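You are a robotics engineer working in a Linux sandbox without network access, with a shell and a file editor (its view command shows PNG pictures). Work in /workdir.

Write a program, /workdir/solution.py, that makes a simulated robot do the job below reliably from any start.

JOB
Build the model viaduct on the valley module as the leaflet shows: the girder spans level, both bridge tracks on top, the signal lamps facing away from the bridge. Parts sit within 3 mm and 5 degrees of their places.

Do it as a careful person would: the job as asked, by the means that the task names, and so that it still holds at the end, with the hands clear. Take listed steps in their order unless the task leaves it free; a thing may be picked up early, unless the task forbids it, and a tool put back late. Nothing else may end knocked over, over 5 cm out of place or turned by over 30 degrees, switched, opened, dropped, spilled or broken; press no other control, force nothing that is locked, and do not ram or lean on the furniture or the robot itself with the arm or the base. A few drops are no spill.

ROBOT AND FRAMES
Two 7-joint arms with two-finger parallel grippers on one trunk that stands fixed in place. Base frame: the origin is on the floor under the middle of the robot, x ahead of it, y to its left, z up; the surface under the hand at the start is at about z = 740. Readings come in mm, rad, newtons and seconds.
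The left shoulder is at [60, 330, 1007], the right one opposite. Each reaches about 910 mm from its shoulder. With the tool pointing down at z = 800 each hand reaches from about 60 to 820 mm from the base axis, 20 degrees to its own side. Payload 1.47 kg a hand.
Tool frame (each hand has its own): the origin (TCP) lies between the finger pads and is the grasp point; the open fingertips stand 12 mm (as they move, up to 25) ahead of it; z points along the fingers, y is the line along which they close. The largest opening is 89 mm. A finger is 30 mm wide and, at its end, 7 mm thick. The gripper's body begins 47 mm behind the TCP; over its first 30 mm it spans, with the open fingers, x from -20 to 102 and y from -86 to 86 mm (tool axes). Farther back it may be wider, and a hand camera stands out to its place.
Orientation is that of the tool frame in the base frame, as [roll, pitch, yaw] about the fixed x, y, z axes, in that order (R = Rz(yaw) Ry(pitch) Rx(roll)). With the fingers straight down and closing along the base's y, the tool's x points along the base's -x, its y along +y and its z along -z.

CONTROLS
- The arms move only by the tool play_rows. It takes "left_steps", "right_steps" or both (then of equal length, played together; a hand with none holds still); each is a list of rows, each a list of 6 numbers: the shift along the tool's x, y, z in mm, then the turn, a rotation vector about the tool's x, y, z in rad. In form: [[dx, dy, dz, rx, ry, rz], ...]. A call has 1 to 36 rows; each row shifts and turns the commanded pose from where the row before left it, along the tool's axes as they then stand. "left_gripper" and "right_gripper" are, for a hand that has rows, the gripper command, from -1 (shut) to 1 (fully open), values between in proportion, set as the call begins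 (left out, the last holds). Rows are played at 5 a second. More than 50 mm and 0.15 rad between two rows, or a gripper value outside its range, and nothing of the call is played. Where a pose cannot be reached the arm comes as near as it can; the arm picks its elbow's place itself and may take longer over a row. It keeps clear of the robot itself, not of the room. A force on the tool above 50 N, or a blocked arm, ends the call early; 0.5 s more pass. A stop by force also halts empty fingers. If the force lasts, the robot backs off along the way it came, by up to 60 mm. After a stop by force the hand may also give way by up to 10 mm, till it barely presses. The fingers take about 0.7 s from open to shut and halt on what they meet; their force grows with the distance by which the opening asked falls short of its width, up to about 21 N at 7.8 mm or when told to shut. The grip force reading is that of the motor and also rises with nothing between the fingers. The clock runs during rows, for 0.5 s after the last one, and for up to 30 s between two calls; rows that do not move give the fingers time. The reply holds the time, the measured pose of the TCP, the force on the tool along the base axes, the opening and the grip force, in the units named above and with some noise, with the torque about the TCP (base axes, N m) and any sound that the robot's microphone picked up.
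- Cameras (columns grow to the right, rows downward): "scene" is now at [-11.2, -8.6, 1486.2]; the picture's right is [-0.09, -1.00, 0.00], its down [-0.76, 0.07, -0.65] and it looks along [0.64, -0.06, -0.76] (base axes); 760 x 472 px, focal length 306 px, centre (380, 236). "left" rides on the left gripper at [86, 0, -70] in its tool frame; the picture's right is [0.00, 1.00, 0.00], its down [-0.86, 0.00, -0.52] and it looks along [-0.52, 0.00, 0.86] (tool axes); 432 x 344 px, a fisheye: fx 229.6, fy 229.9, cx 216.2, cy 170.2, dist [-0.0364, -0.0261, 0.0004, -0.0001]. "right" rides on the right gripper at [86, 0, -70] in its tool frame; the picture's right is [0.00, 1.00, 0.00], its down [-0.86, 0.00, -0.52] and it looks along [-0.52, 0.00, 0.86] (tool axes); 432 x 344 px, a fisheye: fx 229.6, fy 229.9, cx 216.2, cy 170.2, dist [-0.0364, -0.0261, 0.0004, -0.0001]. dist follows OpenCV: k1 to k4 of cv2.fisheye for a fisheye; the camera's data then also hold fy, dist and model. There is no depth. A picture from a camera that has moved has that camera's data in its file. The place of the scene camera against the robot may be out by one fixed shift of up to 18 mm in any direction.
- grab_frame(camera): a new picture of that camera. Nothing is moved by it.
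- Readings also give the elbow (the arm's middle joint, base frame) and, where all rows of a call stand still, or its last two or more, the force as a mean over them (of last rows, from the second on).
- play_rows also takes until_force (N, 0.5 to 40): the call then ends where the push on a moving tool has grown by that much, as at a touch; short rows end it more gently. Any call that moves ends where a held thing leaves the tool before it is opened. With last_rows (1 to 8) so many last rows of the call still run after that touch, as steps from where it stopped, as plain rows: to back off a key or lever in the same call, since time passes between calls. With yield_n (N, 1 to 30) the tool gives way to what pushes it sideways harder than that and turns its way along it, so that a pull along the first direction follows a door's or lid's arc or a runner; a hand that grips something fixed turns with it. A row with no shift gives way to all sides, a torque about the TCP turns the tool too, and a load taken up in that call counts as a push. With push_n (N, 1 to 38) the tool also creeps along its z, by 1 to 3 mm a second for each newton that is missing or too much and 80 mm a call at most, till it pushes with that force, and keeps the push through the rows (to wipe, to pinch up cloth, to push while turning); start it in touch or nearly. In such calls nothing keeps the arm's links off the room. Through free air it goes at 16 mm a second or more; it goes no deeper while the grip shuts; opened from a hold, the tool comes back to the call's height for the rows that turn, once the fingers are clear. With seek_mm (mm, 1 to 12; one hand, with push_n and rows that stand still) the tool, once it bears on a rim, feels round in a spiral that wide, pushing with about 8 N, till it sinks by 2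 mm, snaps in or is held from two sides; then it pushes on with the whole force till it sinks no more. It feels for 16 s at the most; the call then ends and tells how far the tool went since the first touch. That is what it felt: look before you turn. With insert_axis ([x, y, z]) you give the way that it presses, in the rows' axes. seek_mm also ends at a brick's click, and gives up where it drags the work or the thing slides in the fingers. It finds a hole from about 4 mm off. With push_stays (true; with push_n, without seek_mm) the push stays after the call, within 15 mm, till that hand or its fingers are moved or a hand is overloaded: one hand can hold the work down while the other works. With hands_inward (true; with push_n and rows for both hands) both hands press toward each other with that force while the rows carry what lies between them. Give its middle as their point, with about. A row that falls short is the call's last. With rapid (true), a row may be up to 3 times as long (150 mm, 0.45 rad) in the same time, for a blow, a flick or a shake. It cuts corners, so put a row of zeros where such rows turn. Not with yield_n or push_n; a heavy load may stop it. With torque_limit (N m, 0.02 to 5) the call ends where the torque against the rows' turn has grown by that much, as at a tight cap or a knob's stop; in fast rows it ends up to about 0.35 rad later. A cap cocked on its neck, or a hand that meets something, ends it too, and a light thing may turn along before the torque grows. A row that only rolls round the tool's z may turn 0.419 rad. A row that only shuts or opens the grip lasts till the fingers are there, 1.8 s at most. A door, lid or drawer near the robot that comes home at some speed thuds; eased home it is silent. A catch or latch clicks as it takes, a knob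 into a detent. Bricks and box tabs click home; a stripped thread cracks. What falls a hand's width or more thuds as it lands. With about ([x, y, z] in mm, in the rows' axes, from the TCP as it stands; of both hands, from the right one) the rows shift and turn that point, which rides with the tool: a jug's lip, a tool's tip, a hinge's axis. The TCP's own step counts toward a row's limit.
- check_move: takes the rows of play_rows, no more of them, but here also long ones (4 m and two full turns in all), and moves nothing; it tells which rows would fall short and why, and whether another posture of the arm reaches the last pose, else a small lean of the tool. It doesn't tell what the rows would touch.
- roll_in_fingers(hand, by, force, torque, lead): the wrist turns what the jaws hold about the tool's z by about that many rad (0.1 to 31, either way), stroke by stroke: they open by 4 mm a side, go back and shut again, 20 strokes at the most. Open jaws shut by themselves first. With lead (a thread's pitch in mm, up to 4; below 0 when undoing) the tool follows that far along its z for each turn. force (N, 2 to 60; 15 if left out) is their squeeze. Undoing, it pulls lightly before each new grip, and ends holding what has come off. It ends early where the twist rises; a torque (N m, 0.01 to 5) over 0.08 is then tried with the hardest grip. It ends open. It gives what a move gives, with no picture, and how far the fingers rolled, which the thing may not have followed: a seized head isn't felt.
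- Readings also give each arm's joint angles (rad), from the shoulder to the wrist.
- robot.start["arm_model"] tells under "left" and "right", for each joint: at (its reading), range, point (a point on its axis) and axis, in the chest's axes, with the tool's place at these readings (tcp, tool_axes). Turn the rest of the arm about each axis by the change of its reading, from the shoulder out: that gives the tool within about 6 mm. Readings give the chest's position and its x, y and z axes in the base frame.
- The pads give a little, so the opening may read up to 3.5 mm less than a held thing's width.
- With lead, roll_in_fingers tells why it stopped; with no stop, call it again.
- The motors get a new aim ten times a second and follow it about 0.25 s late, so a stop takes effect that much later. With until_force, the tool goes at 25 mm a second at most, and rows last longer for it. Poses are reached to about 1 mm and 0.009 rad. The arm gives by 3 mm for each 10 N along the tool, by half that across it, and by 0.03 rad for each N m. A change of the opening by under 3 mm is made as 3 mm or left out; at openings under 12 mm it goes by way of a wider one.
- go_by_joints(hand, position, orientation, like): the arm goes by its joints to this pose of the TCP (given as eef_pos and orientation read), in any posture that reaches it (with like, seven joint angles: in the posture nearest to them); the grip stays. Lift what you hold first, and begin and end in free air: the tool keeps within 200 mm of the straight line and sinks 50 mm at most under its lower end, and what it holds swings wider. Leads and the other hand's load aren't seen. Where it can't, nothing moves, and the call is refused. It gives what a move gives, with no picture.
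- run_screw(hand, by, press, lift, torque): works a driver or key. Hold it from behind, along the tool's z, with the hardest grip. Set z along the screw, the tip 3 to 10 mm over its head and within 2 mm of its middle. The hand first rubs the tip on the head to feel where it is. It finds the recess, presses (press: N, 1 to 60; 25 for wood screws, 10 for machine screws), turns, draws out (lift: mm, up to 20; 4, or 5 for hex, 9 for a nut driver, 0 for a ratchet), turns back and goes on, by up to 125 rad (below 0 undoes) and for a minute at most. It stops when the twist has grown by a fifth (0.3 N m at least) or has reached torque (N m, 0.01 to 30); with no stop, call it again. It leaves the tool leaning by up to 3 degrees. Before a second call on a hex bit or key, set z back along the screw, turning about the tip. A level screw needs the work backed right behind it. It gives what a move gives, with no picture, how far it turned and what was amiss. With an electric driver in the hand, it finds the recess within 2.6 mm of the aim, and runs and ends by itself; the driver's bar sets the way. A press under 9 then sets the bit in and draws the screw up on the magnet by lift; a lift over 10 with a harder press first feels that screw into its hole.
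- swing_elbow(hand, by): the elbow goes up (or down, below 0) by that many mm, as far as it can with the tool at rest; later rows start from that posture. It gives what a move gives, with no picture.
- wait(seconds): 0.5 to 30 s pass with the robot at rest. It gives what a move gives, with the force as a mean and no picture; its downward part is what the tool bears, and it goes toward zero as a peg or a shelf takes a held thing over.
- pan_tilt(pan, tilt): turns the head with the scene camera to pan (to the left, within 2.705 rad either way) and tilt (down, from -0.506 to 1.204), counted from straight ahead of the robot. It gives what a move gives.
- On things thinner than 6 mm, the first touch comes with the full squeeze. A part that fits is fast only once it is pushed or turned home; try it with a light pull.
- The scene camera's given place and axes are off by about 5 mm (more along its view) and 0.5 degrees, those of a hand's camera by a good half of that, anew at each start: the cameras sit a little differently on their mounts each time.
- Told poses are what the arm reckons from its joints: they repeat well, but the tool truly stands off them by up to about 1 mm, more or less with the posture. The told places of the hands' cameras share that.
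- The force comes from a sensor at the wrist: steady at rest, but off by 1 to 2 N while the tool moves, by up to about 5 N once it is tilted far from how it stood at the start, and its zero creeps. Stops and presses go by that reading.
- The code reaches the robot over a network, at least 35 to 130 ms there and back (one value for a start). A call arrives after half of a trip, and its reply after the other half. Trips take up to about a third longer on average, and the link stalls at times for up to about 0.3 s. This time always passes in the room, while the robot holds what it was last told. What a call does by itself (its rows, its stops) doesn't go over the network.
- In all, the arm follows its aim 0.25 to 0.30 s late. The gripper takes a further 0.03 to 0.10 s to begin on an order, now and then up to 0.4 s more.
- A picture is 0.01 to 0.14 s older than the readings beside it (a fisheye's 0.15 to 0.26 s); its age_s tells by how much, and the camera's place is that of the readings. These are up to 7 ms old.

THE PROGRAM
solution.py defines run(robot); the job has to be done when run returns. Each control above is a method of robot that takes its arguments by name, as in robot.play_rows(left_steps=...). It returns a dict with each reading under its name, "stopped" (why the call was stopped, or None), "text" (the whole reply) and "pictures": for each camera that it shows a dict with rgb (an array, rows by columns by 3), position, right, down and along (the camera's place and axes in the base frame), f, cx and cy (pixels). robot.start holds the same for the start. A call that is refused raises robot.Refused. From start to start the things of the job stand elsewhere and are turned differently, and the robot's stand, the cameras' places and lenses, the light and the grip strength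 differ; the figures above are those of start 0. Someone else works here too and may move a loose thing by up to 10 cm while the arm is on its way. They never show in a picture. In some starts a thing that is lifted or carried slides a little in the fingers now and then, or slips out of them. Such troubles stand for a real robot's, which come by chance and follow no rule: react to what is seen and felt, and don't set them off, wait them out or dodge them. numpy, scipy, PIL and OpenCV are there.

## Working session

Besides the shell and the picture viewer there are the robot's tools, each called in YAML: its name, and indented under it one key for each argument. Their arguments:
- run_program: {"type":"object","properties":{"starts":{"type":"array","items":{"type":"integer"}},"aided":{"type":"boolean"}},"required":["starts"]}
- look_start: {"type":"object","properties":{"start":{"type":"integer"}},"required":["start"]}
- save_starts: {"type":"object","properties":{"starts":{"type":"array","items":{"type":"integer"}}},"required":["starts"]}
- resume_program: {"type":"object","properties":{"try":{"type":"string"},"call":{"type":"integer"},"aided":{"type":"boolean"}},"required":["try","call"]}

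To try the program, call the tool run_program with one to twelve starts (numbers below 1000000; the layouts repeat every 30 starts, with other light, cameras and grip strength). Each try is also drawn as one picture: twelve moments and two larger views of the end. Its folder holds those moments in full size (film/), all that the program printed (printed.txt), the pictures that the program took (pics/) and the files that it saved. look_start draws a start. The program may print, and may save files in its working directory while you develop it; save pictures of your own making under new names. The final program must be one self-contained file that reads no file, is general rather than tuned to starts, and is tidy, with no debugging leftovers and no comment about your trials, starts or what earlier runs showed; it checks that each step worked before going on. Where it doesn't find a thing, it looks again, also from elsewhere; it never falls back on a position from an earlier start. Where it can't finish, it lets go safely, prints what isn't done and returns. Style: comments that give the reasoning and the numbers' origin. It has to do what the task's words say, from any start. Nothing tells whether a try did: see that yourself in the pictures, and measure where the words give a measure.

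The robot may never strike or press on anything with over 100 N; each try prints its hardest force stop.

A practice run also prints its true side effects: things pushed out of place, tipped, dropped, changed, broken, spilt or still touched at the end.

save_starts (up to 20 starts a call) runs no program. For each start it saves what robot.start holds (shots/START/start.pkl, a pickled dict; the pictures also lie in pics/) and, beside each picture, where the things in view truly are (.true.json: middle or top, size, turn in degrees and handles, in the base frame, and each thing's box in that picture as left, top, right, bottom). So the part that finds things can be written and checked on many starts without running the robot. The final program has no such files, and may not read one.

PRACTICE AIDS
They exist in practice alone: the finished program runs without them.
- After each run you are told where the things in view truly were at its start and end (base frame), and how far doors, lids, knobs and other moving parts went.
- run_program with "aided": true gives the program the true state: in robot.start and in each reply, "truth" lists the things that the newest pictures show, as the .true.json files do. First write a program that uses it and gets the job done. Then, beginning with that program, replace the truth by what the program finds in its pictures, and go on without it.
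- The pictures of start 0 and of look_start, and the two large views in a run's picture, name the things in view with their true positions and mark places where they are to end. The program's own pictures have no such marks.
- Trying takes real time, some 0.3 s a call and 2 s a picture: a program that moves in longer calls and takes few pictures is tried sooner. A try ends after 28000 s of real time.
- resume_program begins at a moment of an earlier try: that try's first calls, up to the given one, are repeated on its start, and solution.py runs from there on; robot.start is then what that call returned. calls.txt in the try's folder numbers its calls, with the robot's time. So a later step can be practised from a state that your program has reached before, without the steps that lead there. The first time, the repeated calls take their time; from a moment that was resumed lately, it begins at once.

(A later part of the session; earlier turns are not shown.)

View /workdir/v/a.png

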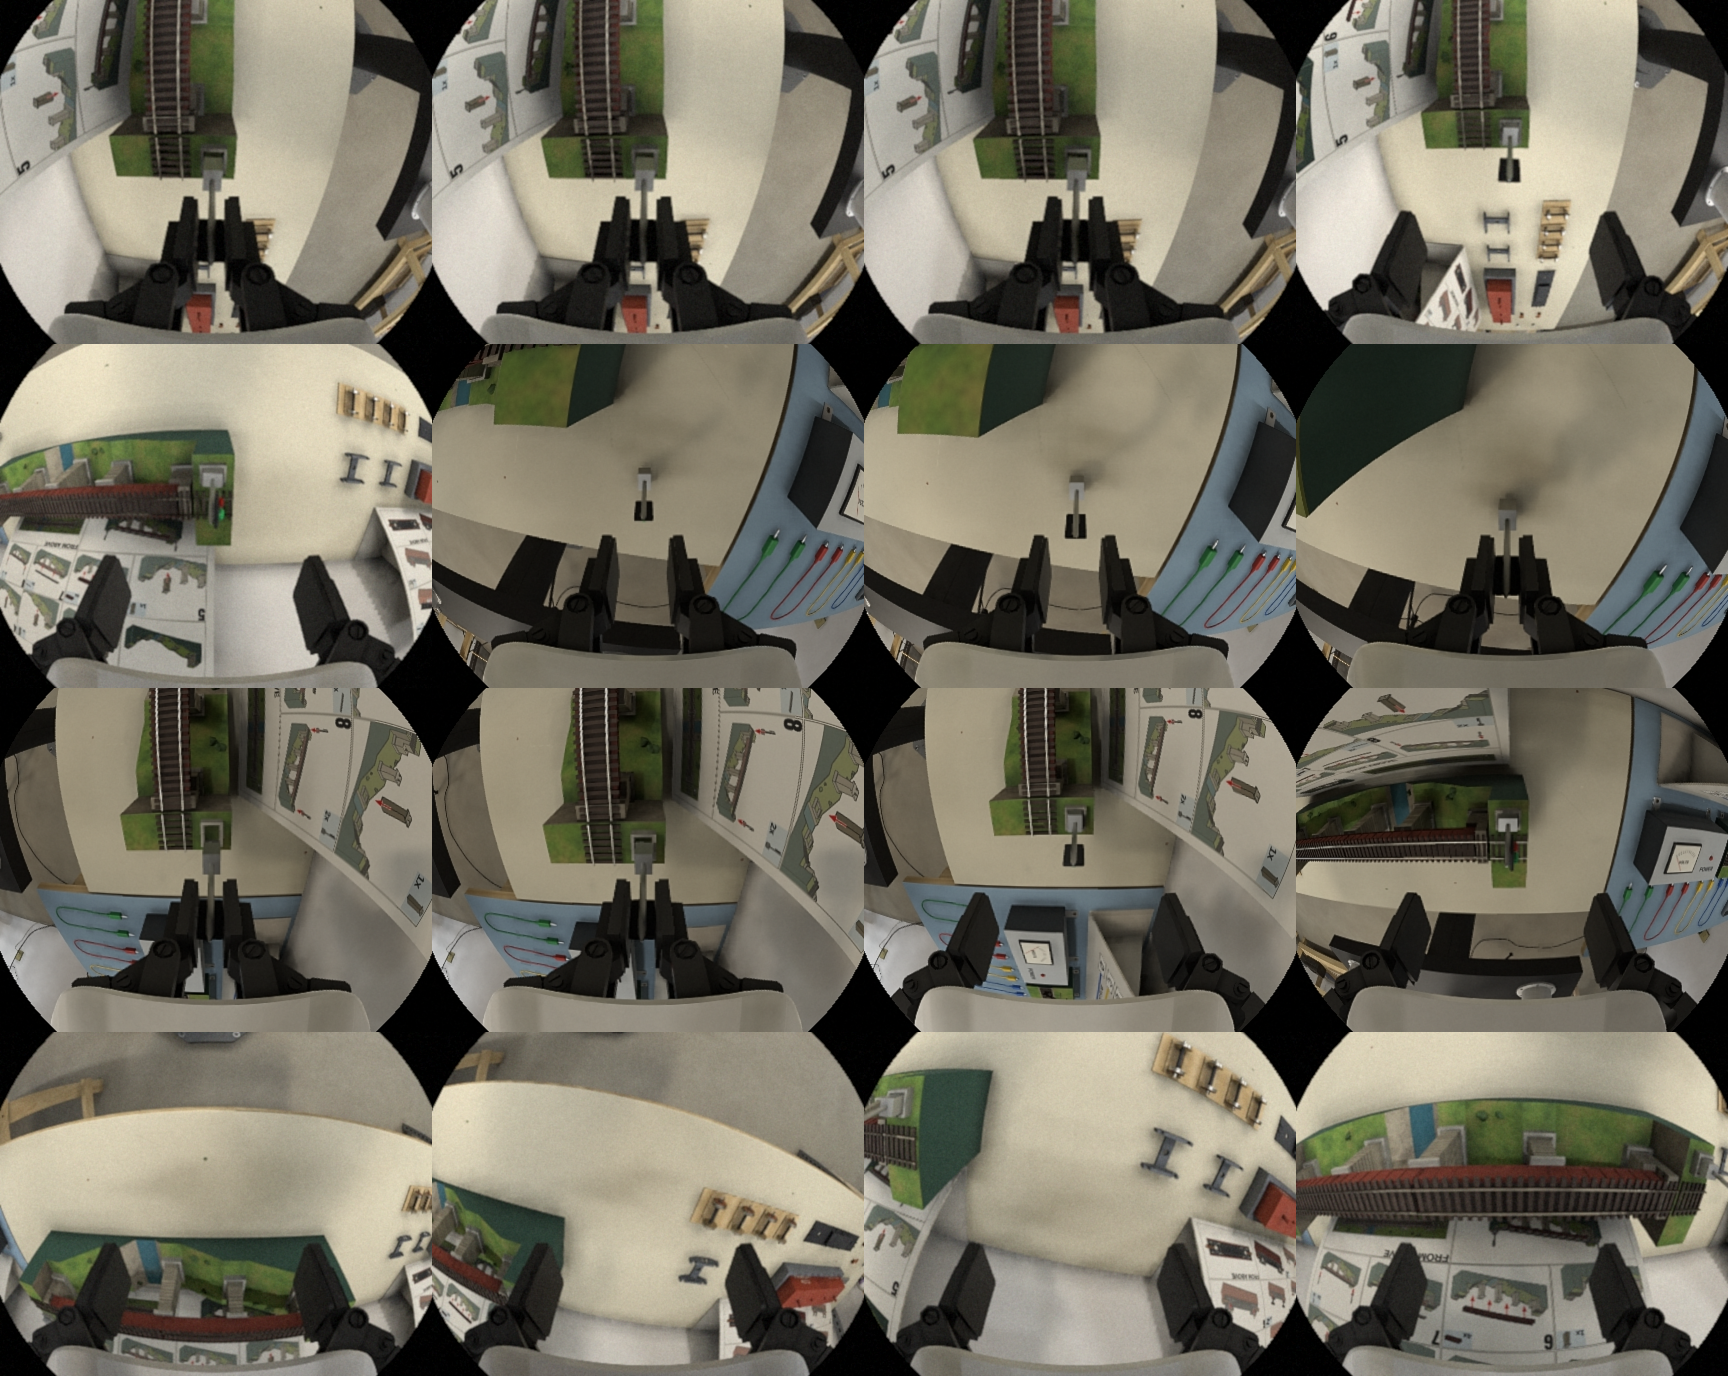

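```bash
cd /workdir; cat src/a_geom.py src/b_shapes.py
```

```text
"""Builds the model viaduct on the valley module, in the order of the leaflet's steps.

The cameras give no depth, so every pose comes from laying a known shape on the edges in the hand
cameras' pictures. A survey from both hands finds the module and the loose parts. For each step a
planner picks the hand and the grip; a part that lies badly is first moved, righted or handed over by
way of the table. The held part and its seat are measured in one picture, the part is lowered till
it bears, and it is looked at again once it is let go. After any trouble, such as a part that slips
or has been moved, the table is surveyed anew and the work goes on from the first open step.

Lengths are in mm and forces in newtons; angles are in rad unless they are called degrees.
"""

import collections
import functools
import itertools

import cv2
import numpy as np
from scipy.spatial.transform import Rotation


# ---------------------------------------------------------------- rigid poses (4 x 4, mm)

def pose(shift=(0, 0, 0), turn=(0, 0, 0)):
    """A pose from a shift and a rotation vector."""
    T = np.eye(4)
    T[:3, :3] = cv2.Rodrigues(np.array(turn, float))[0]
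    T[:3, 3] = shift
    return T


def pose_along(origin, axes):
    """A pose from its origin and its three axes, which may be rounded."""
    return pose(origin, Rotation.from_matrix(np.transpose(axes)).as_rotvec())


def turn_x(degrees):
    return pose(turn=(np.radians(degrees), 0, 0))


def turn_y(degrees):
    return pose(turn=(0, np.radians(degrees), 0))


def turn_z(degrees):
    return pose(turn=(0, 0, np.radians(degrees)))


def inv(T):
    out = np.eye(4)
    out[:3, :3] = T[:3, :3].T
    out[:3, 3] = -T[:3, :3].T @ T[:3, 3]
    return out


def apply(T, points):
    return np.asarray(points) @ T[:3, :3].T + T[:3, 3]


def shifted(T, shift):
    """T moved along the base's axes."""
    return pose(shift) @ T


def nudged(T, twist):
    """T moved by a shift and a rotation vector along its own axes."""
    return T @ pose(twist[:3], twist[3:6])


def turn_of(T):
    return Rotation.from_matrix(T[:3, :3]).as_rotvec()


def gap(A, B):
    """How far two poses are apart, in mm and degrees."""
    D = inv(A) @ B
    return np.linalg.norm(D[:3, 3]), np.degrees(np.linalg.norm(turn_of(D)))


def unit(v):
    return v / np.linalg.norm(v, axis=-1, keepdims=True)


# ---------------------------------------------------------------- shapes made of convex blocks

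FACES = ((0, 1, 3, 2), (4, 5, 7, 6), (0, 1, 5, 4), (2, 3, 7, 6), (0, 2, 6, 4), (1, 3, 7, 5))


def block(x, y, z, top_x=None, top_y=None):
    """The eight corners of a box, or of a tapered one if its top has other limits."""
    x, y = [(-a, a) if np.isscalar(a) else a for a in (x, y)]
    top_x, top_y = [low if a is None else (-a, a) if np.isscalar(a) else a for a, low in ((top_x, x), (top_y, y))]
    return np.array([((x, top_x)[k][i], (y, top_y)[k][j], z[k]) for i, j, k in itertools.product((0, 1), repeat=3)], float)


def ring(x, y, z):
    """The four sides of a level rectangle."""
    c = block(x, y, (z, z))[[0, 2, 6, 4]]
    return list(zip(c, np.roll(c, 1, axis=0)))


def spread(length, spacing):
    """Evenly spread fractions of a length, clear of its ends."""
    n = max(1, round(length / spacing))
    return (np.arange(n) + 0.5) / n


class Solid:
    """A union of convex blocks, for telling what it hides and how near things come to it."""

    def __init__(self, blocks):
        self.blocks = np.array(blocks, float)
        faces = self.blocks[:, FACES]
        normals = unit(np.cross(faces[:, :, 2] - faces[:, :, 0], faces[:, :, 3] - faces[:, :, 1]))
        outward = faces.mean(2) - self.blocks.mean(1)[:, None]
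        self.normals = normals * np.sign((normals * outward).sum(-1))[..., None]
        self.offsets = (self.normals * faces.mean(2)).sum(-1)

    def heights(self, points):
        """How far points lie outside each face of each block: faces by blocks by points."""
        flat = self.normals.transpose(1, 0, 2).reshape(-1, 3) @ np.transpose(points) - self.offsets.T.reshape(-1, 1)
        return flat.reshape(6, len(self.blocks), -1)

    def distance(self, points):
        """Distance from the surface, below 0 inside; off a corner it errs on the near side."""
        return self.heights(points).max(0).min(0)

    def hides(self, eye, points, grow):
        """Whether the lines from the eye to the points pass through the solid grown by so many mm."""
        start, end = self.heights([eye]) - grow, self.heights(points) - grow
        with np.errstate(divide='ignore', invalid='ignore'):
            cross = start / (start - end)
        enter = np.where(start > 0, np.where(end < 0, cross, 2), 0).max(0)
        leave = np.where((start <= 0) & (end > 0), cross, 1).min(0)
        return (enter < leave).any(0)

    def skin(self, spacing):
        """Points on the open surface, with their normals, the areas they stand for and their blocks."""
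        rows = []
        for b, corners in enumerate(self.blocks):
            for face, normal in zip(corners[FACES, :], self.normals[b]):
                a, c = np.linalg.norm(face[1] - face[0]), np.linalg.norm(face[3] - face[0])
                s, t = [g.reshape(-1, 1) for g in np.meshgrid(spread(a, spacing), spread(c, spacing))]
                points = (face[0] * (1 - s) + face[1] * s) * (1 - t) + (face[3] * (1 - s) + face[2] * s) * t
                rows.append(np.c_[points, np.tile([*normal, a * c / len(s), b], (len(s), 1))])
        rows = np.concatenate(rows)
        rows = rows[self.distance(rows[:, :3] + 0.3 * rows[:, 3:6]) > 0.1]
        return rows[:, :3], rows[:, 3:6], rows[:, 6], rows[:, 7].astype(int)

    def cloud(self, spacing):
        """Points on the faces, edges and corners, for testing clearance."""
        points = [self.skin(spacing)[0], self.blocks.reshape(-1, 3)]
        for corners in self.blocks:
            for i, j, _, _ in EDGES:
                points.append(corners[i] + np.outer(spread(np.linalg.norm(corners[j] - corners[i]), spacing),
                                                    corners[j] - corners[i]))
        points = np.concatenate(points)
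        return points[self.distance(points) > -0.2]


# Each edge of a block: its two corners and the two faces that meet there.
EDGES = [(*sorted(set(FACES[a]) & set(FACES[b])), a, b)
         for a, b in itertools.combinations(range(6), 2) if set(FACES[a]) & set(FACES[b])]


class Shape(Solid):
    """A solid with short pieces of the edges that a camera can make out on it.

    Of the blocks listed in `sharp` every open edge counts, of those in `outlined` only what is an
    outline from the eye (dark or thin things show no inner edges); `lines` are further edges.
    """

    def __init__(self, blocks, sharp=(), outlined=(), lines=(), spacing=4.0):
        super().__init__(blocks)
        rows = []

        def add(a, b, first, second, outline):
            length = np.linalg.norm(b - a)
            for s in spread(length, spacing):
                rows.append([*(a + s * (b - a)), *((b - a) / length * min(length, spacing)), *first, *second, outline])

        for b in (*sharp, *outlined):
            for i, j, first, second in EDGES:
                add(self.blocks[b, i], self.blocks[b, j], self.normals[b, first], self.normals[b, second], b in outlined)
        if rows:
            # An edge against which another block lies, on either of its faces, is not open.
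            r = np.array(rows)
            across = 0.3 * (r[:, 6:9] - r[:, 9:12])
            rows = list(r[(self.distance(r[:, :3] + across) > 0) & (self.distance(r[:, :3] - across) > 0)])
        for a, b in lines:
            add(np.array(a, float), np.array(b, float), (0, 0, 0), (0, 0, 0), False)
        rows = np.array(rows)
        self.points, self.pieces = rows[:, :3], rows[:, 3:6]
        self.sides, self.outline_only = rows[:, 6:12].reshape(-1, 2, 3), rows[:, 12] > 0

    def facing(self, eye):
        """Which pieces of edge the shape itself lets an eye see."""
        toward = (self.sides * (eye - self.points)[:, None]).sum(-1)
        seen = (toward.max(1) >= 0) & (~self.outline_only | (toward.min(1) < 0))
        return seen & ~self.hides(eye, self.points, -0.25)


# ---------------------------------------------------------------- the kit, the bench and the gripper
# All sizes were measured in hand camera pictures. A part's frame lies in the middle of its
# underside with z up; its x runs along the bridge once it is built in.

TABLE = 740.0


def mirrored(blocks):
    """The blocks and their images across y = 0."""
    return [*blocks, *(b[[2, 3, 0, 1, 6, 7, 4, 5]] * (1, -1, 1) for b in blocks)]


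def pin(x, z):
    return block((x - 1.8, x + 1.8), 1.8, (z, z + 5.5))


def pier_shape(height):
    """A foot, a tapered shaft and a cap with two pins, one for each span."""
    cap = height - 6
    return Shape([block(10, 19, (0, 10)), block(10, 19, (10, cap - 4), 8, 16), block(12, 19, (cap - 4, cap)),
                  pin(-6.4, cap), pin(6.4, cap)], sharp=(0, 1, 2), outlined=(3, 4))


def abutment_shape():
    """A foot and a body with one pin; its back wall, at +x, has light and dark courses and carries a stub of track."""
    courses = [((x, -19, z), (x, 19, z)) for x in (0.7, 12) for z in (41.2, 47, 52.3)]
    return Shape([block(10, 19, (0, 10)), block(12, 19, (10, 36)), block((0.7, 12), 19, (36, 55.7)), pin(-6.3, 36),
                  *mirrored([block((0.7, 12), (8.1, 9.4), (58.4, 61))]), block((1.5, 11), 15.4, (55.7, 58.4))],
                 sharp=(0, 1, 2), outlined=(3, 4, 5), lines=courses, spacing=3.0)


def span_shape():
    """A trough between two girders, with a hole at each end of its floor."""
    around = np.linspace(0, 2 * np.pi, 7)
    rims = [np.c_[x + 2.6 * np.cos(around), 2.6 * np.sin(around), np.full(7, 3.0)] for x in (-37.4, 37.4)]
    return Shape([block(43.3, 10.9, (0, 3)), *mirrored([block(43.3, (10.9, 14), (0, 20))])], sharp=(0, 1, 2),
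                 lines=[pair for rim in rims for pair in zip(rim, rim[1:])], spacing=3.0)


def track_shape():
    """A keel that drops between the girders, 27 sleepers and two rails."""
    sleepers = [block((x - 1.5, x + 1.5), 15.4, (4.7, 7.3)) for x in 6.52 * np.arange(-13, 14)]
    blocks = [block(87.9, 9.9, (0, 4.7)), *sleepers, *mirrored([block(87.9, (8.1, 9.4), (7.3, 9.8))])]
    return Shape(blocks, outlined=range(len(blocks)), spacing=5.0)


def signal_shape():
    """A base, a mast and a flat head whose two lamps face +x."""
    lamps = [block((4, 6.4), 3, (z - 3, z + 3)) for z in (58, 70)]
    return Shape([block(8, 6, (0, 17)), block(1.3, 1.3, (17, 81)), block((2.3, 4), 6.9, (50, 78)), *lamps],
                 sharp=(0,), outlined=(1, 2, 3, 4), spacing=3.0)


# The module's frame: x away from the robot, y along the bridge to the left, z up from the table.
GROUND = ((228, 128), (191, 128), (191, 72), (160.5, 72), (103.5, 46), (73, 46), (15.5, 14), (-14, 14),
          (-20, 8.5), (-52, 8.5), (-73, 30), (-103.5, 30), (-160.5, 72), (-191, 72), (-191, 128), (-228, 128))
STONE_SOCKETS = ((0, 176, 72), (0, 88, 46), (0, 0, 14), (0, -88, 30), (0, -176, 72))
SIGNAL_SOCKETS = ((-33, 209, 128), (33, -209, 128))


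def module_shape():
    blocks, lines = [], ring(50, 228, 0)
    for (y0, z0), (y1, z1) in zip(GROUND, GROUND[1:]):
        lines += [((x, y0, z0), (x, y1, z1)) for x in (-50, 50)]
        if y0 != y1:
            blocks.append(block(50, (y1, y0), (0, z0)))
            blocks[-1][[1, 5], 2] = z1
    lines += [((-50, y, 128), (50, y, 128)) for y in (-228, -191, 191, 228)]
    lines += [((x, y, 0), (x, y, 128)) for x in (-50, 50) for y in (-228, 228)]
    # Each socket is a rim: its outer and inner half sizes, its height and that of its inner edge.
    for sockets, outer, inner, top, lip in ((STONE_SOCKETS, (23.6, 14.6), (19.5, 10.4), 9, 7.8),
                                            (SIGNAL_SOCKETS, (9.5, 11.5), (6.4, 8.4), 8, 7.3)):
        walls = [*mirrored([block(outer[0], (inner[1], outer[1]), (0, lip))]),
                 block((inner[0], outer[0]), outer[1], (0, lip)), block((-outer[0], -inner[0]), outer[1], (0, lip))]
        for at in sockets:
            blocks += [wall + at for wall in walls]
            lines += [(a + at, b + at) for a, b in ring(*outer, 0) + ring(*outer, top) + ring(*inner, lip)]
    return Shape(blocks, lines=lines)


MODULE = module_shape()

# What stands round the module on the bench, in the module's frame: the wall, the leaflet on its
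# leaning stand, and the other kits to the left and the right with their own leaflets.
TALL_THINGS = [block((203, 400), 900, (0, 900)), block((62, 210), 213, (0, 293), top_x=(156, 210)),
               block((-215, 210), (600, 900), (0, 100)), block((80, 210), (525, 900), (0, 320)),
               block((-105, 210), (-900, -440), (0, 100)), block((55, 210), (-900, -445), (0, 320))]
# Over these areas small things of those kits lie about, with bare table between them.
BENCH = [*TALL_THINGS, block((-145, -80), (396, 900), (0, 30)), block((-215, 45), (425, 900), (0, 30)),
         block((-215, 210), (-900, -440), (0, 25))]
TABLE_TOP = np.array([(-215, 203), (-464, 536)])

X, Y, Z = np.eye(3)

# A pair of faces to grip a part by: the closing line, the width there, the point where the pads
# should bear, how far the fingertips go below that, and how much less good it is than the best pair.
# The hand may come in askew, swivelled about the plumb line or tipped about the part's x by so many
# degrees; the pads then turn the part as they shut.
Faces = collections.namedtuple('Faces', 'across width bearing depth cost swivel tip', defaults=(0, 0, 0))


def askew(faces):
    """Close by a wall the hand fits only when it is turned a little."""
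    return [faces._replace(cost=faces.cost + abs(degrees) / 5, swivel=degrees) for degrees in (0, -12, 12, -24, 24)]


UPRIGHT = [np.eye(4)]
ON_END, ON_SIDE, OVERTURNED = [turn_y(90), turn_y(-90)], [turn_x(90), turn_x(-90)], [turn_x(180)]


class Kind:
    """A kind of part.

    `spares` are further faces, for getting it out of an awkward place. `pauses` are the heights over
    its seat at which it is lined up anew: about 5 mm above where it enters between its neighbours and
    above where it enters the seat itself. `turns` are the turns about z that leave it the same.
    `rests` are the ways it can lie on the table, by the number of moves that it takes to right it.
    `rough` is its shape as seen from afar.
    """

    def __init__(self, name, shape, faces, spares, pauses, turns=(0, 180), rests=(UPRIGHT, ON_END + ON_SIDE), rough=None):
        self.name, self.shape, self.faces, self.pauses, self.turns, self.rests = name, shape, faces, pauses, turns, rests
        self.spares = [turned for pair in faces + spares if not pair.swivel and not pair.tip for turned in askew(pair)]
        self.rough = rough or shape
        self.corners = shape.blocks.reshape(-1, 3)
        self.low, self.high = self.corners.min(0), self.corners.max(0)
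        self.middle = (self.low + self.high) / 2
        self.overturns = any(rest[2, 2] < -0.9 for rest in sum(rests, []))
        # From afar it looks much the same after half a turn about any of its axes; a slim one also after a quarter.
        slim = (self.high - self.low)[:2].max() < 20
        self.lookalikes = [pose(self.middle) @ turn_z(round_z) @ turn_x(round_x) @ pose(-self.middle)
                           for round_z in range(0, 360 // len(turns), 90 if slim else 180) for round_x in (0, 180)]
        self.hull = Solid([block(*zip(self.low, self.high))])
        self.cloud, self.skin = self.hull.cloud(5.0), shape.skin(1.2)[:2]


def pier_kind(name, height):
    # Only the cap has parallel sides; with the tips 17 mm under its middle, it lies well within the pads.
    cap = (0, 0, height - 8)
    shaft = [Faces(way, np.interp(z - 12, (10, height - 10), widths), (0, 0, z), 8, 1.5)
             for z in (12, height / 2) for way, widths in ((X, (20, 16)), (Y, (38, 32)))]
    return Kind(name, pier_shape(height), [Faces(Y, 38, cap, 17), Faces(X, 24, cap, 17, 0.3), *askew(Faces(X, 24, cap, 10, 1.5))], shaft, (15,))


SHORT, MEDIUM, TALL = pier_kind('short pier', 68), pier_kind('medium pier', 84), pier_kind('tall pier', 100)
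# The bank stands 3 mm behind an abutment, so the 30 mm wide pads sit toward its front. A high grip
# on its back wall gets it out from between other things.
ABUTMENT = Kind('abutment', abutment_shape(),
                [Faces(Y, 38, (-4, 0, 30), 14), Faces(Y, 38, (-8, 0, 30), 14, 0.3), Faces(X, 24, (0, 0, 26), 12, 0.6),
                 *askew(Faces(Y, 38, (6, 0, 46), 10, 1.5)), Faces(X, 11.3, (6.4, 0, 50), 7, 1.5)],
                [Faces(Y, 38, (0, 0, 10), 8, 1.5), Faces(Z, 61, (5, 0, 30.5), 8, 2)], (15,), (0,),
                rough=Shape(abutment_shape().blocks[:3], sharp=(0, 1, 2), spacing=3.0))
# Close by the module there is room only to pinch a span's outer girder, leaning away from the module.
# On its side it is gripped from floor to girders and stood on end, and from there it is laid down upright.
SPAN = Kind('girder span', span_shape(),
            [*[Faces(Y, 28, (x, 0, 12), 9.5, abs(x) / 30) for x in (0, -10, 10, -25, 25)],
             *[Faces(Z, 20, (x, 0, 10), 11, abs(x) / 30) for x in (0, -20, 20)],
             *[Faces(Y, 3.1, (x, 12.45 * side, 13), 8 - tip / 8, 1.2 + tip / 20 + abs(x) / 30, tip=-tip * side)
               for x in (0, -20, 20) for side in (1, -1) for tip in (0, 10, 20)]],
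            [Faces(way, width, (x, 0, 11), 8, 1.5) for x in (-38, 38) for way, width in ((Y, 28), (Z, 20))], (30, 12), rests=(UPRIGHT, ON_END, ON_SIDE + OVERTURNED))
TRACK = Kind('bridge track', track_shape(), [Faces(Y, 30.8, (x, 0, 6), 4.5, abs(x) / 15) for x in (0, -26, 26, -52, 52, -72, 72)],
             [Faces(Z, 9.8, (x, 0, 4.9), 8, 1.5) for x in (0, -40, 40)], (16,), rests=(UPRIGHT, ON_SIDE),
             rough=Shape([block(87.9, 12.7, (3, 7))], outlined=(0,), lines=[((x, -12, 6), (x, 12, 6)) for x in (-87, 87)] * 3))
SIGNAL = Kind('signal', signal_shape(),
              [Faces(Y, 14, (3, 0, 64), 16), Faces(X, 7.7, (2.5, 0, 66), 11, 1.5), *[Faces(way, 2.6, (0, 0, 35), 6, 2) for way in (X, Y)]],
              [Faces(X, 16, (0, 0, 9), 5, 1.5), Faces(Y, 12, (0, 0, 9), 5, 1.5)], (14,), (0,))

# The leaflet's steps in their order: what goes where in the module's frame, and how it is turned.
STEPS = [(ABUTMENT, STONE_SOCKETS[0], 90), (ABUTMENT, STONE_SOCKETS[4], -90),
         (SHORT, STONE_SOCKETS[1], 90), (TALL, STONE_SOCKETS[2], 90), (MEDIUM, STONE_SOCKETS[3], 90),
         *[(SPAN, (0, y, 108), 90) for y in (132, 44, -44, -132)],
         (TRACK, (0, 88.2, 123.3), 90), (TRACK, (0, -88.2, 123.3), 90),
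         (SIGNAL, SIGNAL_SOCKETS[0], 90), (SIGNAL, SIGNAL_SOCKETS[1], -90)]

# The tool pointing straight down with its camera on the robot's side, and that camera on the tool.
DOWN = turn_y(180)
MOUNT = pose((86, 0, -70)) @ turn_y(-31.1) @ turn_z(90)


def fingertip(opening):
    """How far the fingertips stand ahead of the TCP: they swing on links 55 mm long."""
    return np.sqrt(55 ** 2 - (opening / 2 - 9) ** 2) - 30


@functools.lru_cache(None)
def gripper(opening):
    """The hand as a solid in the tool's frame."""
    y, tip = opening / 2, fingertip(opening)
    knuckle, knuckle_z = np.interp(opening, (0, 30, 60, 89), (54, 66, 77, 86)), np.interp(opening, (30, 89), (-47, -68))
    finger = [block(15, (y, y + 7), (tip - 42, tip)),
              block(9, (y, y + 12.5), (tip - 36, tip - 13)),
              block(12, (y + 2, y + 35), (tip - 60, tip - 33), top_y=(y + 2, y + 20)),
              block(16, (5, knuckle), (knuckle_z - 1, tip - 58), top_y=(y, y + 36)),
              block(16, (5, knuckle), (-95, knuckle_z))]
    return Solid([*mirrored(finger),
                  block(38, 45, (-155, -47), 21, 53),                           # the palm
                  block((-55, -20), 19, (-120, -80)),                           # its plug
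                  block(52, 52, (-290, -155))])                                 # the wrist


CAMERA_BOX = Solid([block((73, 113), 14, (-103, -64)), block((30, 100), 14, (-128, -95))])


@functools.lru_cache(None)
def gripper_cloud(opening, up_to=-np.inf):
    """Points over the hand from its tips up to a tool's z: close on the fingers, sparse farther up."""
    hand = gripper(opening)
    near, far = hand.cloud(3.0), hand.cloud(9.0)
    points = np.concatenate([near[near[:, 2] > -25], far[far[:, 2] <= -25], CAMERA_BOX.cloud(7.0)])
    return points[points[:, 2] > up_to]
```

```bash
cd /workdir; cat src/c_view.py src/d_room.py
```

```text
# ---------------------------------------------------------------- pictures and edge fitting

class View:
    """One picture with its camera's lens and place."""

    def __init__(self, picture):
        self.rgb = picture['rgb']
        self.focal = np.array([picture['f'], picture.get('fy', picture['f'])])
        self.centre = np.array([picture['cx'], picture['cy']])
        self.dist = picture.get('dist') if picture.get('model') == 'fisheye' else None
        self.told = pose_along(picture['position'], [picture['right'], picture['down'], picture['along']])
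        self.place = self.told
        self.in_front = []      # the robot's own solids with their poses
        smooth = cv2.GaussianBlur(self.rgb.astype(np.float32), (0, 0), 0.6)
        slopes = [cv2.Scharr(smooth, -1, dx, 1 - dx) / 32 for dx in (1, 0)]
        # Most of a picture is plain, so the lower slopes in its middle tell its grain.
        self.grain = max(0.5, np.percentile(np.linalg.norm(slopes[0][40:-60, 90:-90], axis=2), 30))
        # They are kept in whole hundredths of the grain, as a search holds dozens of views.
        self.slopes = [np.rint(100 * slope / self.grain).astype(np.int16) for slope in slopes]

    def detail(self):
        """The fine light and dark pattern, with strong edges counting little more than faint ones."""
        grey = self.rgb.mean(2, np.float32)
        return np.tanh((cv2.GaussianBlur(grey, (0, 0), 1.0) - cv2.GaussianBlur(grey, (0, 0), 2.5)) / (2 * self.grain))

    def pixels(self, points):
        """Where points given in the camera's axes lie in the picture."""
        side, depth = points[..., :2], points[..., 2:]
        if self.dist is None:
            return self.centre + self.focal * side / np.maximum(depth, 1.0)
        radius = np.hypot(side[..., :1], side[..., 1:]) + 1e-9
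        angle = np.arctan2(radius, depth)
        bent = np.minimum(angle, 1.2) ** 2
        k = self.dist
        return self.centre + self.focal * side * (angle / radius * (1 + bent * (k[0] + bent * (k[1] + bent * (k[2] + bent * k[3])))))

    def project(self, points):
        return self.pixels(apply(inv(self.place), points))

    def covers(self, pixels, margin=4):
        """Whether pixels lie in the picture; a fisheye's goes black 222 px from its centre."""
        inside = ((pixels > margin) & (pixels < np.array(self.rgb.shape[1::-1]) - 1 - margin)).all(-1)
        if self.dist is not None:
            inside &= np.linalg.norm(pixels - self.centre, axis=-1) < 212 - margin
        return inside

    def sees(self, points, others=()):
        """Whether points lie in the picture with none of the robot or the other solids before them."""
        seen = self.covers(self.project(points))
        for (solid, where), grow in [(s, 1.5) for s in self.in_front] + [(s, -0.25) for s in others]:
            if seen.any():
                back = inv(where)
                seen[seen] = ~solid.hides(apply(back, self.place[:3, 3]), apply(back, points[seen]), grow)
        return seen


def sample(image, pixels):
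    """Reads an image between its pixels."""
    flat = np.asarray(pixels, np.float32).reshape(-1, 2)
    grid = np.resize(flat, (-(-len(flat) // 512), 512, 2))     # remap takes rows of under 32767
    values = cv2.remap(image, grid, None, cv2.INTER_LINEAR, borderMode=cv2.BORDER_REPLICATE)
    return values.reshape(-1, *image.shape[2:])[:len(flat)].reshape(*np.shape(pixels)[:-1], *image.shape[2:])


class Sighting:
    """The edges of one shape in one picture. `relative` turns fit parameters into its pose in the camera's axes."""

    def __init__(self, view, shape, where, relative, others=(), keep=None):
        self.view, self.relative = view, relative
        seen = shape.facing(apply(inv(where), view.place[:3, 3]))
        if keep is not None:
            seen &= keep
        seen[seen] = view.sees(apply(where, shape.points[seen]), others)
        self.points, self.pieces = shape.points[seen], shape.pieces[seen]

    def pixels(self, x, points=None):
        return self.view.pixels(apply(self.relative(x), self.points if points is None else points))

    def contrast(self, x, steps):
        """The change of colour across each piece at steps along its normal, in units of the grain."""
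        at = self.pixels(x)
        along = self.pixels(x, self.points + self.pieces / 2) - self.pixels(x, self.points - self.pieces / 2)
        normal = unit(along[:, ::-1] * (1, -1) + 1e-9)
        grid = (at[:, None, None] + normal[:, None, None] * steps[:, None, None]
                + along[:, None, None] * np.array([-1 / 3, 0, 1 / 3])[:, None])
        across = sum(sample(self.view.slopes[i], grid).mean(2, np.float32) * normal[:, i, None, None] for i in (0, 1))
        return at, normal, np.linalg.norm(across, axis=-1) / 100

    def match(self, x, reach):
        """For each piece the likeliest edge within reach: its normal, its line's offset and a weight."""
        steps = np.arange(-reach - 0.5, reach + 0.75, 0.5)
        at, normal, strength = self.contrast(x, steps)
        before, middle, after = strength[:, :-2], strength[:, 1:-1], strength[:, 2:]
        peaks = np.sqrt(middle) * ((middle >= before) & (middle > after))
        best = np.argmax(peaks * np.exp(-(steps[1:-1] / reach) ** 2), axis=1)
        pick = np.arange(len(at)), best
        offset = steps[1:-1][best] + 0.25 * (before - after)[pick] / np.minimum((before - 2 * middle + after)[pick], -1e-6)
        power = peaks[pick] ** 8
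        # Grain alone gives peaks of about 1.5, so the weight is a half at 3.
        return normal, (at * normal).sum(1) + np.clip(offset, -reach, reach), power / (power + 3.0 ** 4)

    def support(self, x):
        """For each piece how well an edge in the picture bears it out, from 0 to 1."""
        if not len(self.points):
            return np.zeros(0)
        normal, line, weight = self.match(x, 1.5)
        return weight * np.exp(-((self.pixels(x) * normal).sum(1) - line) ** 2 / 1.5)


def fit(sightings, doubt, reaches, start=None):
    """Finds the parameters that lay the shapes' edges on the pictures' edges.

    Each parameter is expected within its `doubt` of zero. Edges are sought within each of the
    `reaches` (px) in turn. Returns the parameters and the mean support.
    """
    doubt = np.array(doubt, float)
    x = np.zeros(len(doubt)) if start is None else np.array(start, float)
    sightings = [s for s in sightings if len(s.points)]
    if not sightings:
        return x, 0.5
    for reach in reaches:
        matches = [s.match(x, reach) for s in sightings]
        weight = np.concatenate([m[2] for m in matches])

        def misses(at):
            return np.concatenate([(s.pixels(at) * m[0]).sum(1) - m[1] for s, m in zip(sightings, matches)])

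        miss = misses(x)
        slope = np.transpose([(misses(x + d) - miss) / 1e-3 for d in np.diag(doubt * 1e-3)])
        step = np.zeros(len(x))
        for _ in range(4):
            # Neighbouring pieces err alike, so each counts as good to 0.7 px though it reads finer.
            w = weight / (1 + ((miss + slope @ step) / (0.4 * reach)) ** 2) ** 2 / 0.7 ** 2
            normal = slope.T @ (slope * w[:, None]) + np.eye(len(x))
            step = -np.linalg.solve(normal, slope.T @ (w * miss) + x / doubt)
        x = x + step * doubt
    # A few pieces fit anywhere by chance, so ten that tell nothing are counted in.
    return x, np.concatenate([s.support(x) for s in sightings] + [np.full(10, 0.5)]).mean()


# ---------------------------------------------------------------- free room and reach

class Relief:
    """The bench as a map of heights in 1 mm cells. What clears it there also clears it on the way down."""

    CORNER, CELLS, MOST = np.array([-290, -700]), np.array([520, 1400]), 12

    def __init__(self, module, solids):
        self.back = inv(module)
        # The bare table is left out, as the fingertips have to come within a millimetre or two of it.
        heights = np.full(self.CELLS, -50, np.int16)
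        for solid, where in solids:
            self.add(heights, Solid(apply(self.back @ where, solid.blocks)))
        self.grown = [heights]
        for step in range(self.MOST):
            brush = cv2.getStructuringElement((cv2.MORPH_RECT, cv2.MORPH_CROSS)[step % 2], (3, 3))
            self.grown.append(cv2.dilate(self.grown[-1], brush) + 1)
        self.grown = np.array(self.grown).reshape(self.MOST + 1, -1)

    def add(self, heights, solid):
        for corners, normals, offsets in zip(solid.blocks, solid.normals, solid.offsets):
            low, high = [np.clip(c[:2] - self.CORNER, 0, self.CELLS).astype(int) for c in (corners.min(0), corners.max(0) + 2)]
            x, y = np.ogrid[low[0]:high[0], low[1]:high[1]]
            top, bottom = np.inf, -np.inf
            for (nx, ny, nz), offset in zip(normals, offsets):
                z = (offset + 0.3 - nx * (x + self.CORNER[0]) - ny * (y + self.CORNER[1])) / (nz if abs(nz) > 1e-6 else 1e-6)
                top, bottom = (top, np.maximum(bottom, z)) if nz < -1e-6 else (np.minimum(top, z), bottom)
            patch = heights[low[0]:high[0], low[1]:high[1]]
            patch[:] = np.where(top >= bottom, np.maximum(patch, top), patch)

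    def cells(self, points):
        return np.clip(points[..., :2] - self.CORNER + 0.5, 0, self.CELLS - 1).astype(int) @ (self.CELLS[1], 1)

    def heights(self, points):
        """The heights at places in the module's frame."""
        return self.grown[2, self.cells(points)].clip(0)

    def buried(self, cloud, where):
        """How many points of a cloud at a pose lie more than 2 mm under the surface."""
        points = apply(self.back @ where, cloud)
        return (points[:, 2] + 2 < self.grown[0, self.cells(points)]).sum()

    def room(self, cloud, poses, floor=-np.inf):
        """For each pose the mm between the cloud and the nearest thing, up to MOST.

        It is -1 where they meet, or where the cloud comes nearer to the table than `floor`.
        """
        rooms = []
        for where in np.reshape(poses, (-1, 4, 4)):
            points = apply(self.back @ where, cloud)
            cell = self.cells(points)
            near = points[:, 2] <= self.grown[-1, cell]
            rooms.append((points[near, 2] > self.grown[:, cell[near]]).all(1).sum() * (points[:, 2].min() >= floor) - 1)
        return np.array(rooms)


def relief_of(module, parts, bench=BENCH):
    return Relief(module, [(MODULE, module), (Solid(bench), module), *[(part.kind.shape, part.where) for part in parts]])


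class Arm:
    """An arm's joints, as the start's arm model gives them."""

    def __init__(self, start, name):
        model = start['arm_model'][name]
        chest = pose_along(start['chest position'], start['chest axes'])
        self.zero, self.limits = np.array(model['at']), np.array(model['range'])
        self.points, self.axes = apply(chest, model['point']), unit(np.array(model['axis']) @ chest[:3, :3].T)
        self.tool = chest @ pose_along(model['tcp'], model['tool_axes'])
        self.shoulder = self.points[0]

    def forward(self, joints):
        """For rows of joint angles: the tool's poses, and each joint's point and axis."""
        T, step = np.tile(np.eye(4), (2, len(joints), 1, 1))
        points, axes = [], []
        for point, axis, angles in zip(self.points, self.axes, np.transpose(joints - self.zero)):
            points.append(T[:, :3, :3] @ point + T[:, :3, 3])
            axes.append(T[:, :3, :3] @ axis)
            step[:, :3, :3] = Rotation.from_rotvec(np.outer(angles, axis)).as_matrix()
            step[:, :3, 3] = point - step[:, :3, :3] @ point
            T = T @ step
        return T @ self.tool, np.stack(points, 1), np.stack(axes, 1)

    def inverse(self, poses, roll=None):
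        """Joint angles with the elbow up for each pose; NaN where it is out of easy reach.

        The last joint only rolls the tool, so five joints are solved for the tool's place and
        pointing, and the third stays put. Its other values are tried where that fails. With a `roll`
        the last joint has that angle, however the tool then faces.
        """
        poses = np.reshape(poses, (-1, 4, 4))
        found, free = np.full((len(poses), 7), np.nan), [0, 1, 3, 4, 5]
        for swivel in (0.0, 0.5, -0.5):
            todo = np.isnan(found[:, 0])
            goal = poses[todo]
            q = np.tile([0, 0.4, swivel, 1.6, 0, 1.2, 0], (len(goal), 1))
            out = goal[:, :3, 3] - self.shoulder
            q[:, 0] = np.arctan2(out[:, 1], out[:, 0]) * np.sign(self.axes[0, 2]) - swivel / 2
            for _ in range(14):
                T, points, axes = self.forward(q)
                tcp, pointing = T[:, None, :3, 3], T[:, None, :3, 2]
                miss = np.c_[(goal[:, :3, 3] - tcp[:, 0]) / 300, goal[:, :3, 2] - pointing[:, 0]]
                slope = np.concatenate([np.cross(axes, tcp - points) / 300, np.cross(axes, pointing)], 2)[:, free]
                step = np.linalg.solve(slope @ slope.transpose(0, 2, 1) + 1e-4 * np.eye(5), slope @ miss[..., None])[..., 0]
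                q[:, free] += step / np.maximum(1, np.abs(step).max(1, keepdims=True) / 0.5)
            q[:, 6] = np.arctan2((np.cross(T[:, :3, 0], goal[:, :3, 0]) * axes[:, 6]).sum(1), (T[:, :3, 0] * goal[:, :3, 0]).sum(1))
            q[:, 6] = q[:, 6] if roll is None else roll
            good = (np.abs(miss).max(1) < 2e-3) & ((q > self.limits[:, 0] + 0.1) & (q < self.limits[:, 1] - 0.1)).all(1)
            # The elbow is straight at 0.4 rad and the arm follows rows badly near there.
            good &= q[:, 3] > 0.72
            found[np.flatnonzero(todo)[good]] = q[good]
            if good.all():
                break
        return found
```

```bash
cd /workdir; cat src/e_move.py
```

```text
# ---------------------------------------------------------------- moving and looking

class Trouble(Exception):
    """Something didn't go as planned; the step is then taken again from a new look."""


class Refusal(Trouble):
    """The robot would not take a call, and nothing moved."""


class NoWay(Trouble):
    """An arm can't get to a pose."""


class Hand(Arm):
    def __init__(self, start, name):
        super().__init__(start, name)
        self.name, self.side = name, 1 if name == 'left' else -1
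        self.correction = np.zeros(6)   # how its camera truly sits against the told place
        self.part = None                # what it holds
        self.grip = None                # how it took that
        self.width = None               # the opening last read while holding it
        self.hold = None                # that part's pose in the tool's frame
        self.looks = None               # how that part showed in the last picture
        self.balks = []                 # where on the table it can't be set down
        self.dead_ends = []             # the poses to which it found no way
        self.aim = None                 # the pose last commanded, while the arm is known to follow it
        self.parked = False
        # Beside its own shoulder and above all things: out of the other arm's way and the scene camera's.
        self.parking = pose((330, 470 * self.side, 1080)) @ turn_z(90 * self.side) @ DOWN


class Mover:
    """Moves one hand at a time and keeps it clear of what is known to stand on the bench."""

    def __init__(self, robot):
        self.robot, self.reading = robot, robot.start
        self.hands = [Hand(robot.start, name) for name in ('left', 'right')]
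        self.relief = None
        self.last_held = []             # the kind of part that was last in a hand, and where

    def call(self, control, **arguments):
        """Uses one of the robot's controls, and tells why it stopped, if it did."""
        try:
            self.reading = getattr(self.robot, control)(**arguments)
        except self.robot.Refused as refusal:
            raise Refusal(f'{control} was refused: {refusal}') from None
        stopped = self.reading['stopped']
        for hand in self.hands:
            if hand.part is not None:
                self.last_held = [(hand.part.kind, self.read(hand, 'eef_pos'))]
                # Fingers that close further may still hold the part by a narrower place; empty ones are shut in 0.7 s.
                if self.read(hand, 'width') < hand.width - 2:
                    self.reading = self.robot.wait(seconds=1.0)
                hand.width = self.read(hand, 'width')
                if hand.width < 1 or 'left the tool' in (stopped or ''):
                    name, hand.part = hand.part.kind.name, None
                    raise Trouble(f'the {name} slipped out of the fingers')
        return stopped

    def read(self, hand, what):
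        return np.array(self.reading[f'{hand.name}_{what}'])

    def tool(self, hand):
        return pose(self.read(hand, 'eef_pos'), Rotation.from_euler('xyz', self.read(hand, 'orientation')).as_rotvec())

    def opening(self, hand):
        return round(float(self.read(hand, 'width')))

    def cloud(self, hand):
        """The hand with what it holds, as points in the tool's frame."""
        points = gripper_cloud(self.opening(hand))
        return points if hand.part is None else np.concatenate([points, apply(hand.hold, hand.part.kind.cloud)])

    def commanded(self, hand):
        """The pose that the next row goes on from. The joints follow it in steps of 0.1 degrees, so
        reckoning from the measured pose would add one such step's error to the next."""
        now = self.tool(hand)
        return now if hand.aim is None or gap(now, hand.aim)[0] > 1.6 else hand.aim

    def slide(self, hand, *poses, step=20.0, **options):
        """Goes straight from pose to pose in rows of so many mm; tells why it stopped, if it did."""
        rows = []
        for begin, end in zip((self.commanded(hand), *poses), poses):
            way = inv(begin) @ end
            shift, turn = way[:3, 3], turn_of(way)
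            count = int(max(np.linalg.norm(shift) / step, np.linalg.norm(turn) / 0.08)) + 1
            rows += [[*(shift @ pose(turn=turn * i / count)[:3, :3] / count).tolist(), *(turn / count).tolist()] for i in range(count)]
        for first in range(0, len(rows), 36):
            hand.aim = None
            if stopped := self.call('play_rows', **{f'{hand.name}_steps': rows[first:first + 36]}, **options):
                return stopped
        hand.aim = poses[-1]
        return None

    def lower(self, hand, goal, *onward, **options):
        """Goes down to a pose, coming straight over it in the first 4 mm, and from there on through others."""
        drop = self.commanded(hand)[2, 3] - goal[2, 3]
        return self.slide(hand, *[shifted(goal, (0, 0, drop - 4))] * int(drop > 6), goal, *onward, **options)

    def rise(self, hand, height):
        return self.slide(hand, shifted(self.commanded(hand), (0, 0, height)), step=12.0)

    def fingers(self, hand, opening):
        self.call('play_rows', **{f'{hand.name}_steps': [[0] * 6] * 4, f'{hand.name}_gripper': min(1, opening / 44.5 - 1)})

    def routes(self, hand, goal):
        """Ways to a pose as lists of joint angles, shortest first: straight, or drawn up and back at either end."""
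        def detours(end, roll):
            back = unit((hand.shoulder - end[:3, 3]) * (1, 1, 0))
            poses = [shifted(end, (0, 0, up) + away * way) for up in (50, 120) for away in (0, 70, 160)
                     for way in (back, np.array([-1, 0, 0]))[:2 if away else 1]]
            # Near the end of its range, the last joint stays as it is rather than unwinding a whole turn.
            joints = hand.inverse(poses)
            joints = np.where(np.abs(joints[:, 6:] - roll) < 1, joints, hand.inverse(poses, np.clip(roll, -2.9, 2.9)))
            return [[]] + [[q] for q in joints if np.isfinite(q[0])]

        first, last = self.read(hand, 'joint angles'), hand.inverse(goal)[0]
        if np.isnan(last[0]):
            return []
        routes = [[first, *a, *b, last] for a, b in itertools.product(detours(self.tool(hand), first[6]), detours(goal, last[6]))]
        return sorted(routes, key=lambda route: len(route) / 4 + np.abs(np.diff(route, axis=0)[:, :6]).sum())

    def clear_route(self, hand, goal, refused):
        """The shortest route that clears the bench and leads by none of the refused steps between postures, if there is one."""
        cloud, ends, verdicts = self.cloud(hand), np.array([hand.forward([self.read(hand, 'joint angles')])[0][0], goal]), {}

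        def rooms(poses):
            return np.full(len(poses), Relief.MOST) if self.relief is None else self.relief.room(cloud, poses, floor=10)

        def clear(a, b):
            if (key := (*a, *b)) not in verdicts:
                # No point of the hand moves much more than 15 mm between two of these postures.
                poses = hand.forward(np.linspace(a, b, int(np.abs(b - a) @ (45, 45, 20, 30, 20, 20, 8)) + 2))[0]
                # The hand keeps 10 mm from everything. Where it begins or ends nearer than that, it gains room as it moves off.
                away = np.linalg.norm(poses[:, None, :2, 3] - ends[:, :2, 3], axis=2)
                needed = (at_ends - 1 + np.maximum(0, away - 30) // 8).min(1).clip(None, 10)
                verdicts[key] = (rooms(poses) >= needed).all() and not any(np.allclose((a, b), leg, atol=0.05) for leg in refused)
            return verdicts[key]

        at_ends = rooms(ends)
        routes = self.routes(hand, goal) if at_ends[1] >= 2 else []
        return next((route for route in routes if all(map(clear, route, route[1:]))), None)

    def swing(self, hand, begin, end, to=None):
        """Goes from one posture to another. The robot may refuse a wide turn, most of all with a load, and yet take its halves."""
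        hand.parked, hand.aim = False, None
        to = hand.forward([end])[0][0] if to is None else to
        try:
            stopped = self.call('go_by_joints', hand=hand.name, position=to[:3, 3].tolist(), like=end.tolist(),
                                orientation=Rotation.from_matrix(to[:3, :3]).as_euler('xyz').tolist())
        except Refusal:
            if np.abs(end - begin).max() < 0.6:
                raise
            self.swing(hand, begin, (begin + end) / 2)
            self.swing(hand, (begin + end) / 2, end, to)
        else:
            if stopped:
                raise Trouble(f'the {hand.name} arm stopped on its way: {stopped}')

    def travel(self, hand, goal):
        """Goes through free air to a pose, once the other arm is out of the way."""
        other, refused = self.hands[hand is self.hands[0]], []
        if not other.parked and goal is not hand.parking:
            self.travel(other, other.parking)
        while len(refused) < 12 and (route := self.clear_route(hand, goal, refused)):
            try:
                for leg in zip(route, route[1:]):
                    self.swing(hand, *leg, goal if leg[1] is route[-1] else None)
            except Refusal as refusal:
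                note('PRINT', 'refused leg', leg[0], leg[1], str(refusal))
                refused.append(leg)
            else:
                hand.parked, hand.aim = goal is hand.parking, goal
                return
        hand.dead_ends.append(goal)
        raise NoWay(f'the {hand.name} arm finds no way')

    def look_from(self, hand, where):
        """A list of one picture from a pose with the fingers open, or of none if there is no way there."""
        if self.opening(hand) < 85:
            self.fingers(hand, 89)
        try:
            self.travel(hand, where)
        except NoWay:
            note('PRINT', 'view skipped', where[:3, 3])
            return []
        return [self.look(hand)]

    def look(self, hand):
        """A picture from a hand at rest; it may be a quarter second old, hence the wait."""
        self.call('wait', seconds=0.5)
        view = View(self.robot.grab_frame(camera=hand.name)['pictures'][hand.name])
        view.hand, view.tool = hand, self.tool(hand)
        view.place = nudged(view.told, hand.correction)
        view.in_front = [(gripper(self.opening(hand)), view.told @ inv(MOUNT))]
        return view
```

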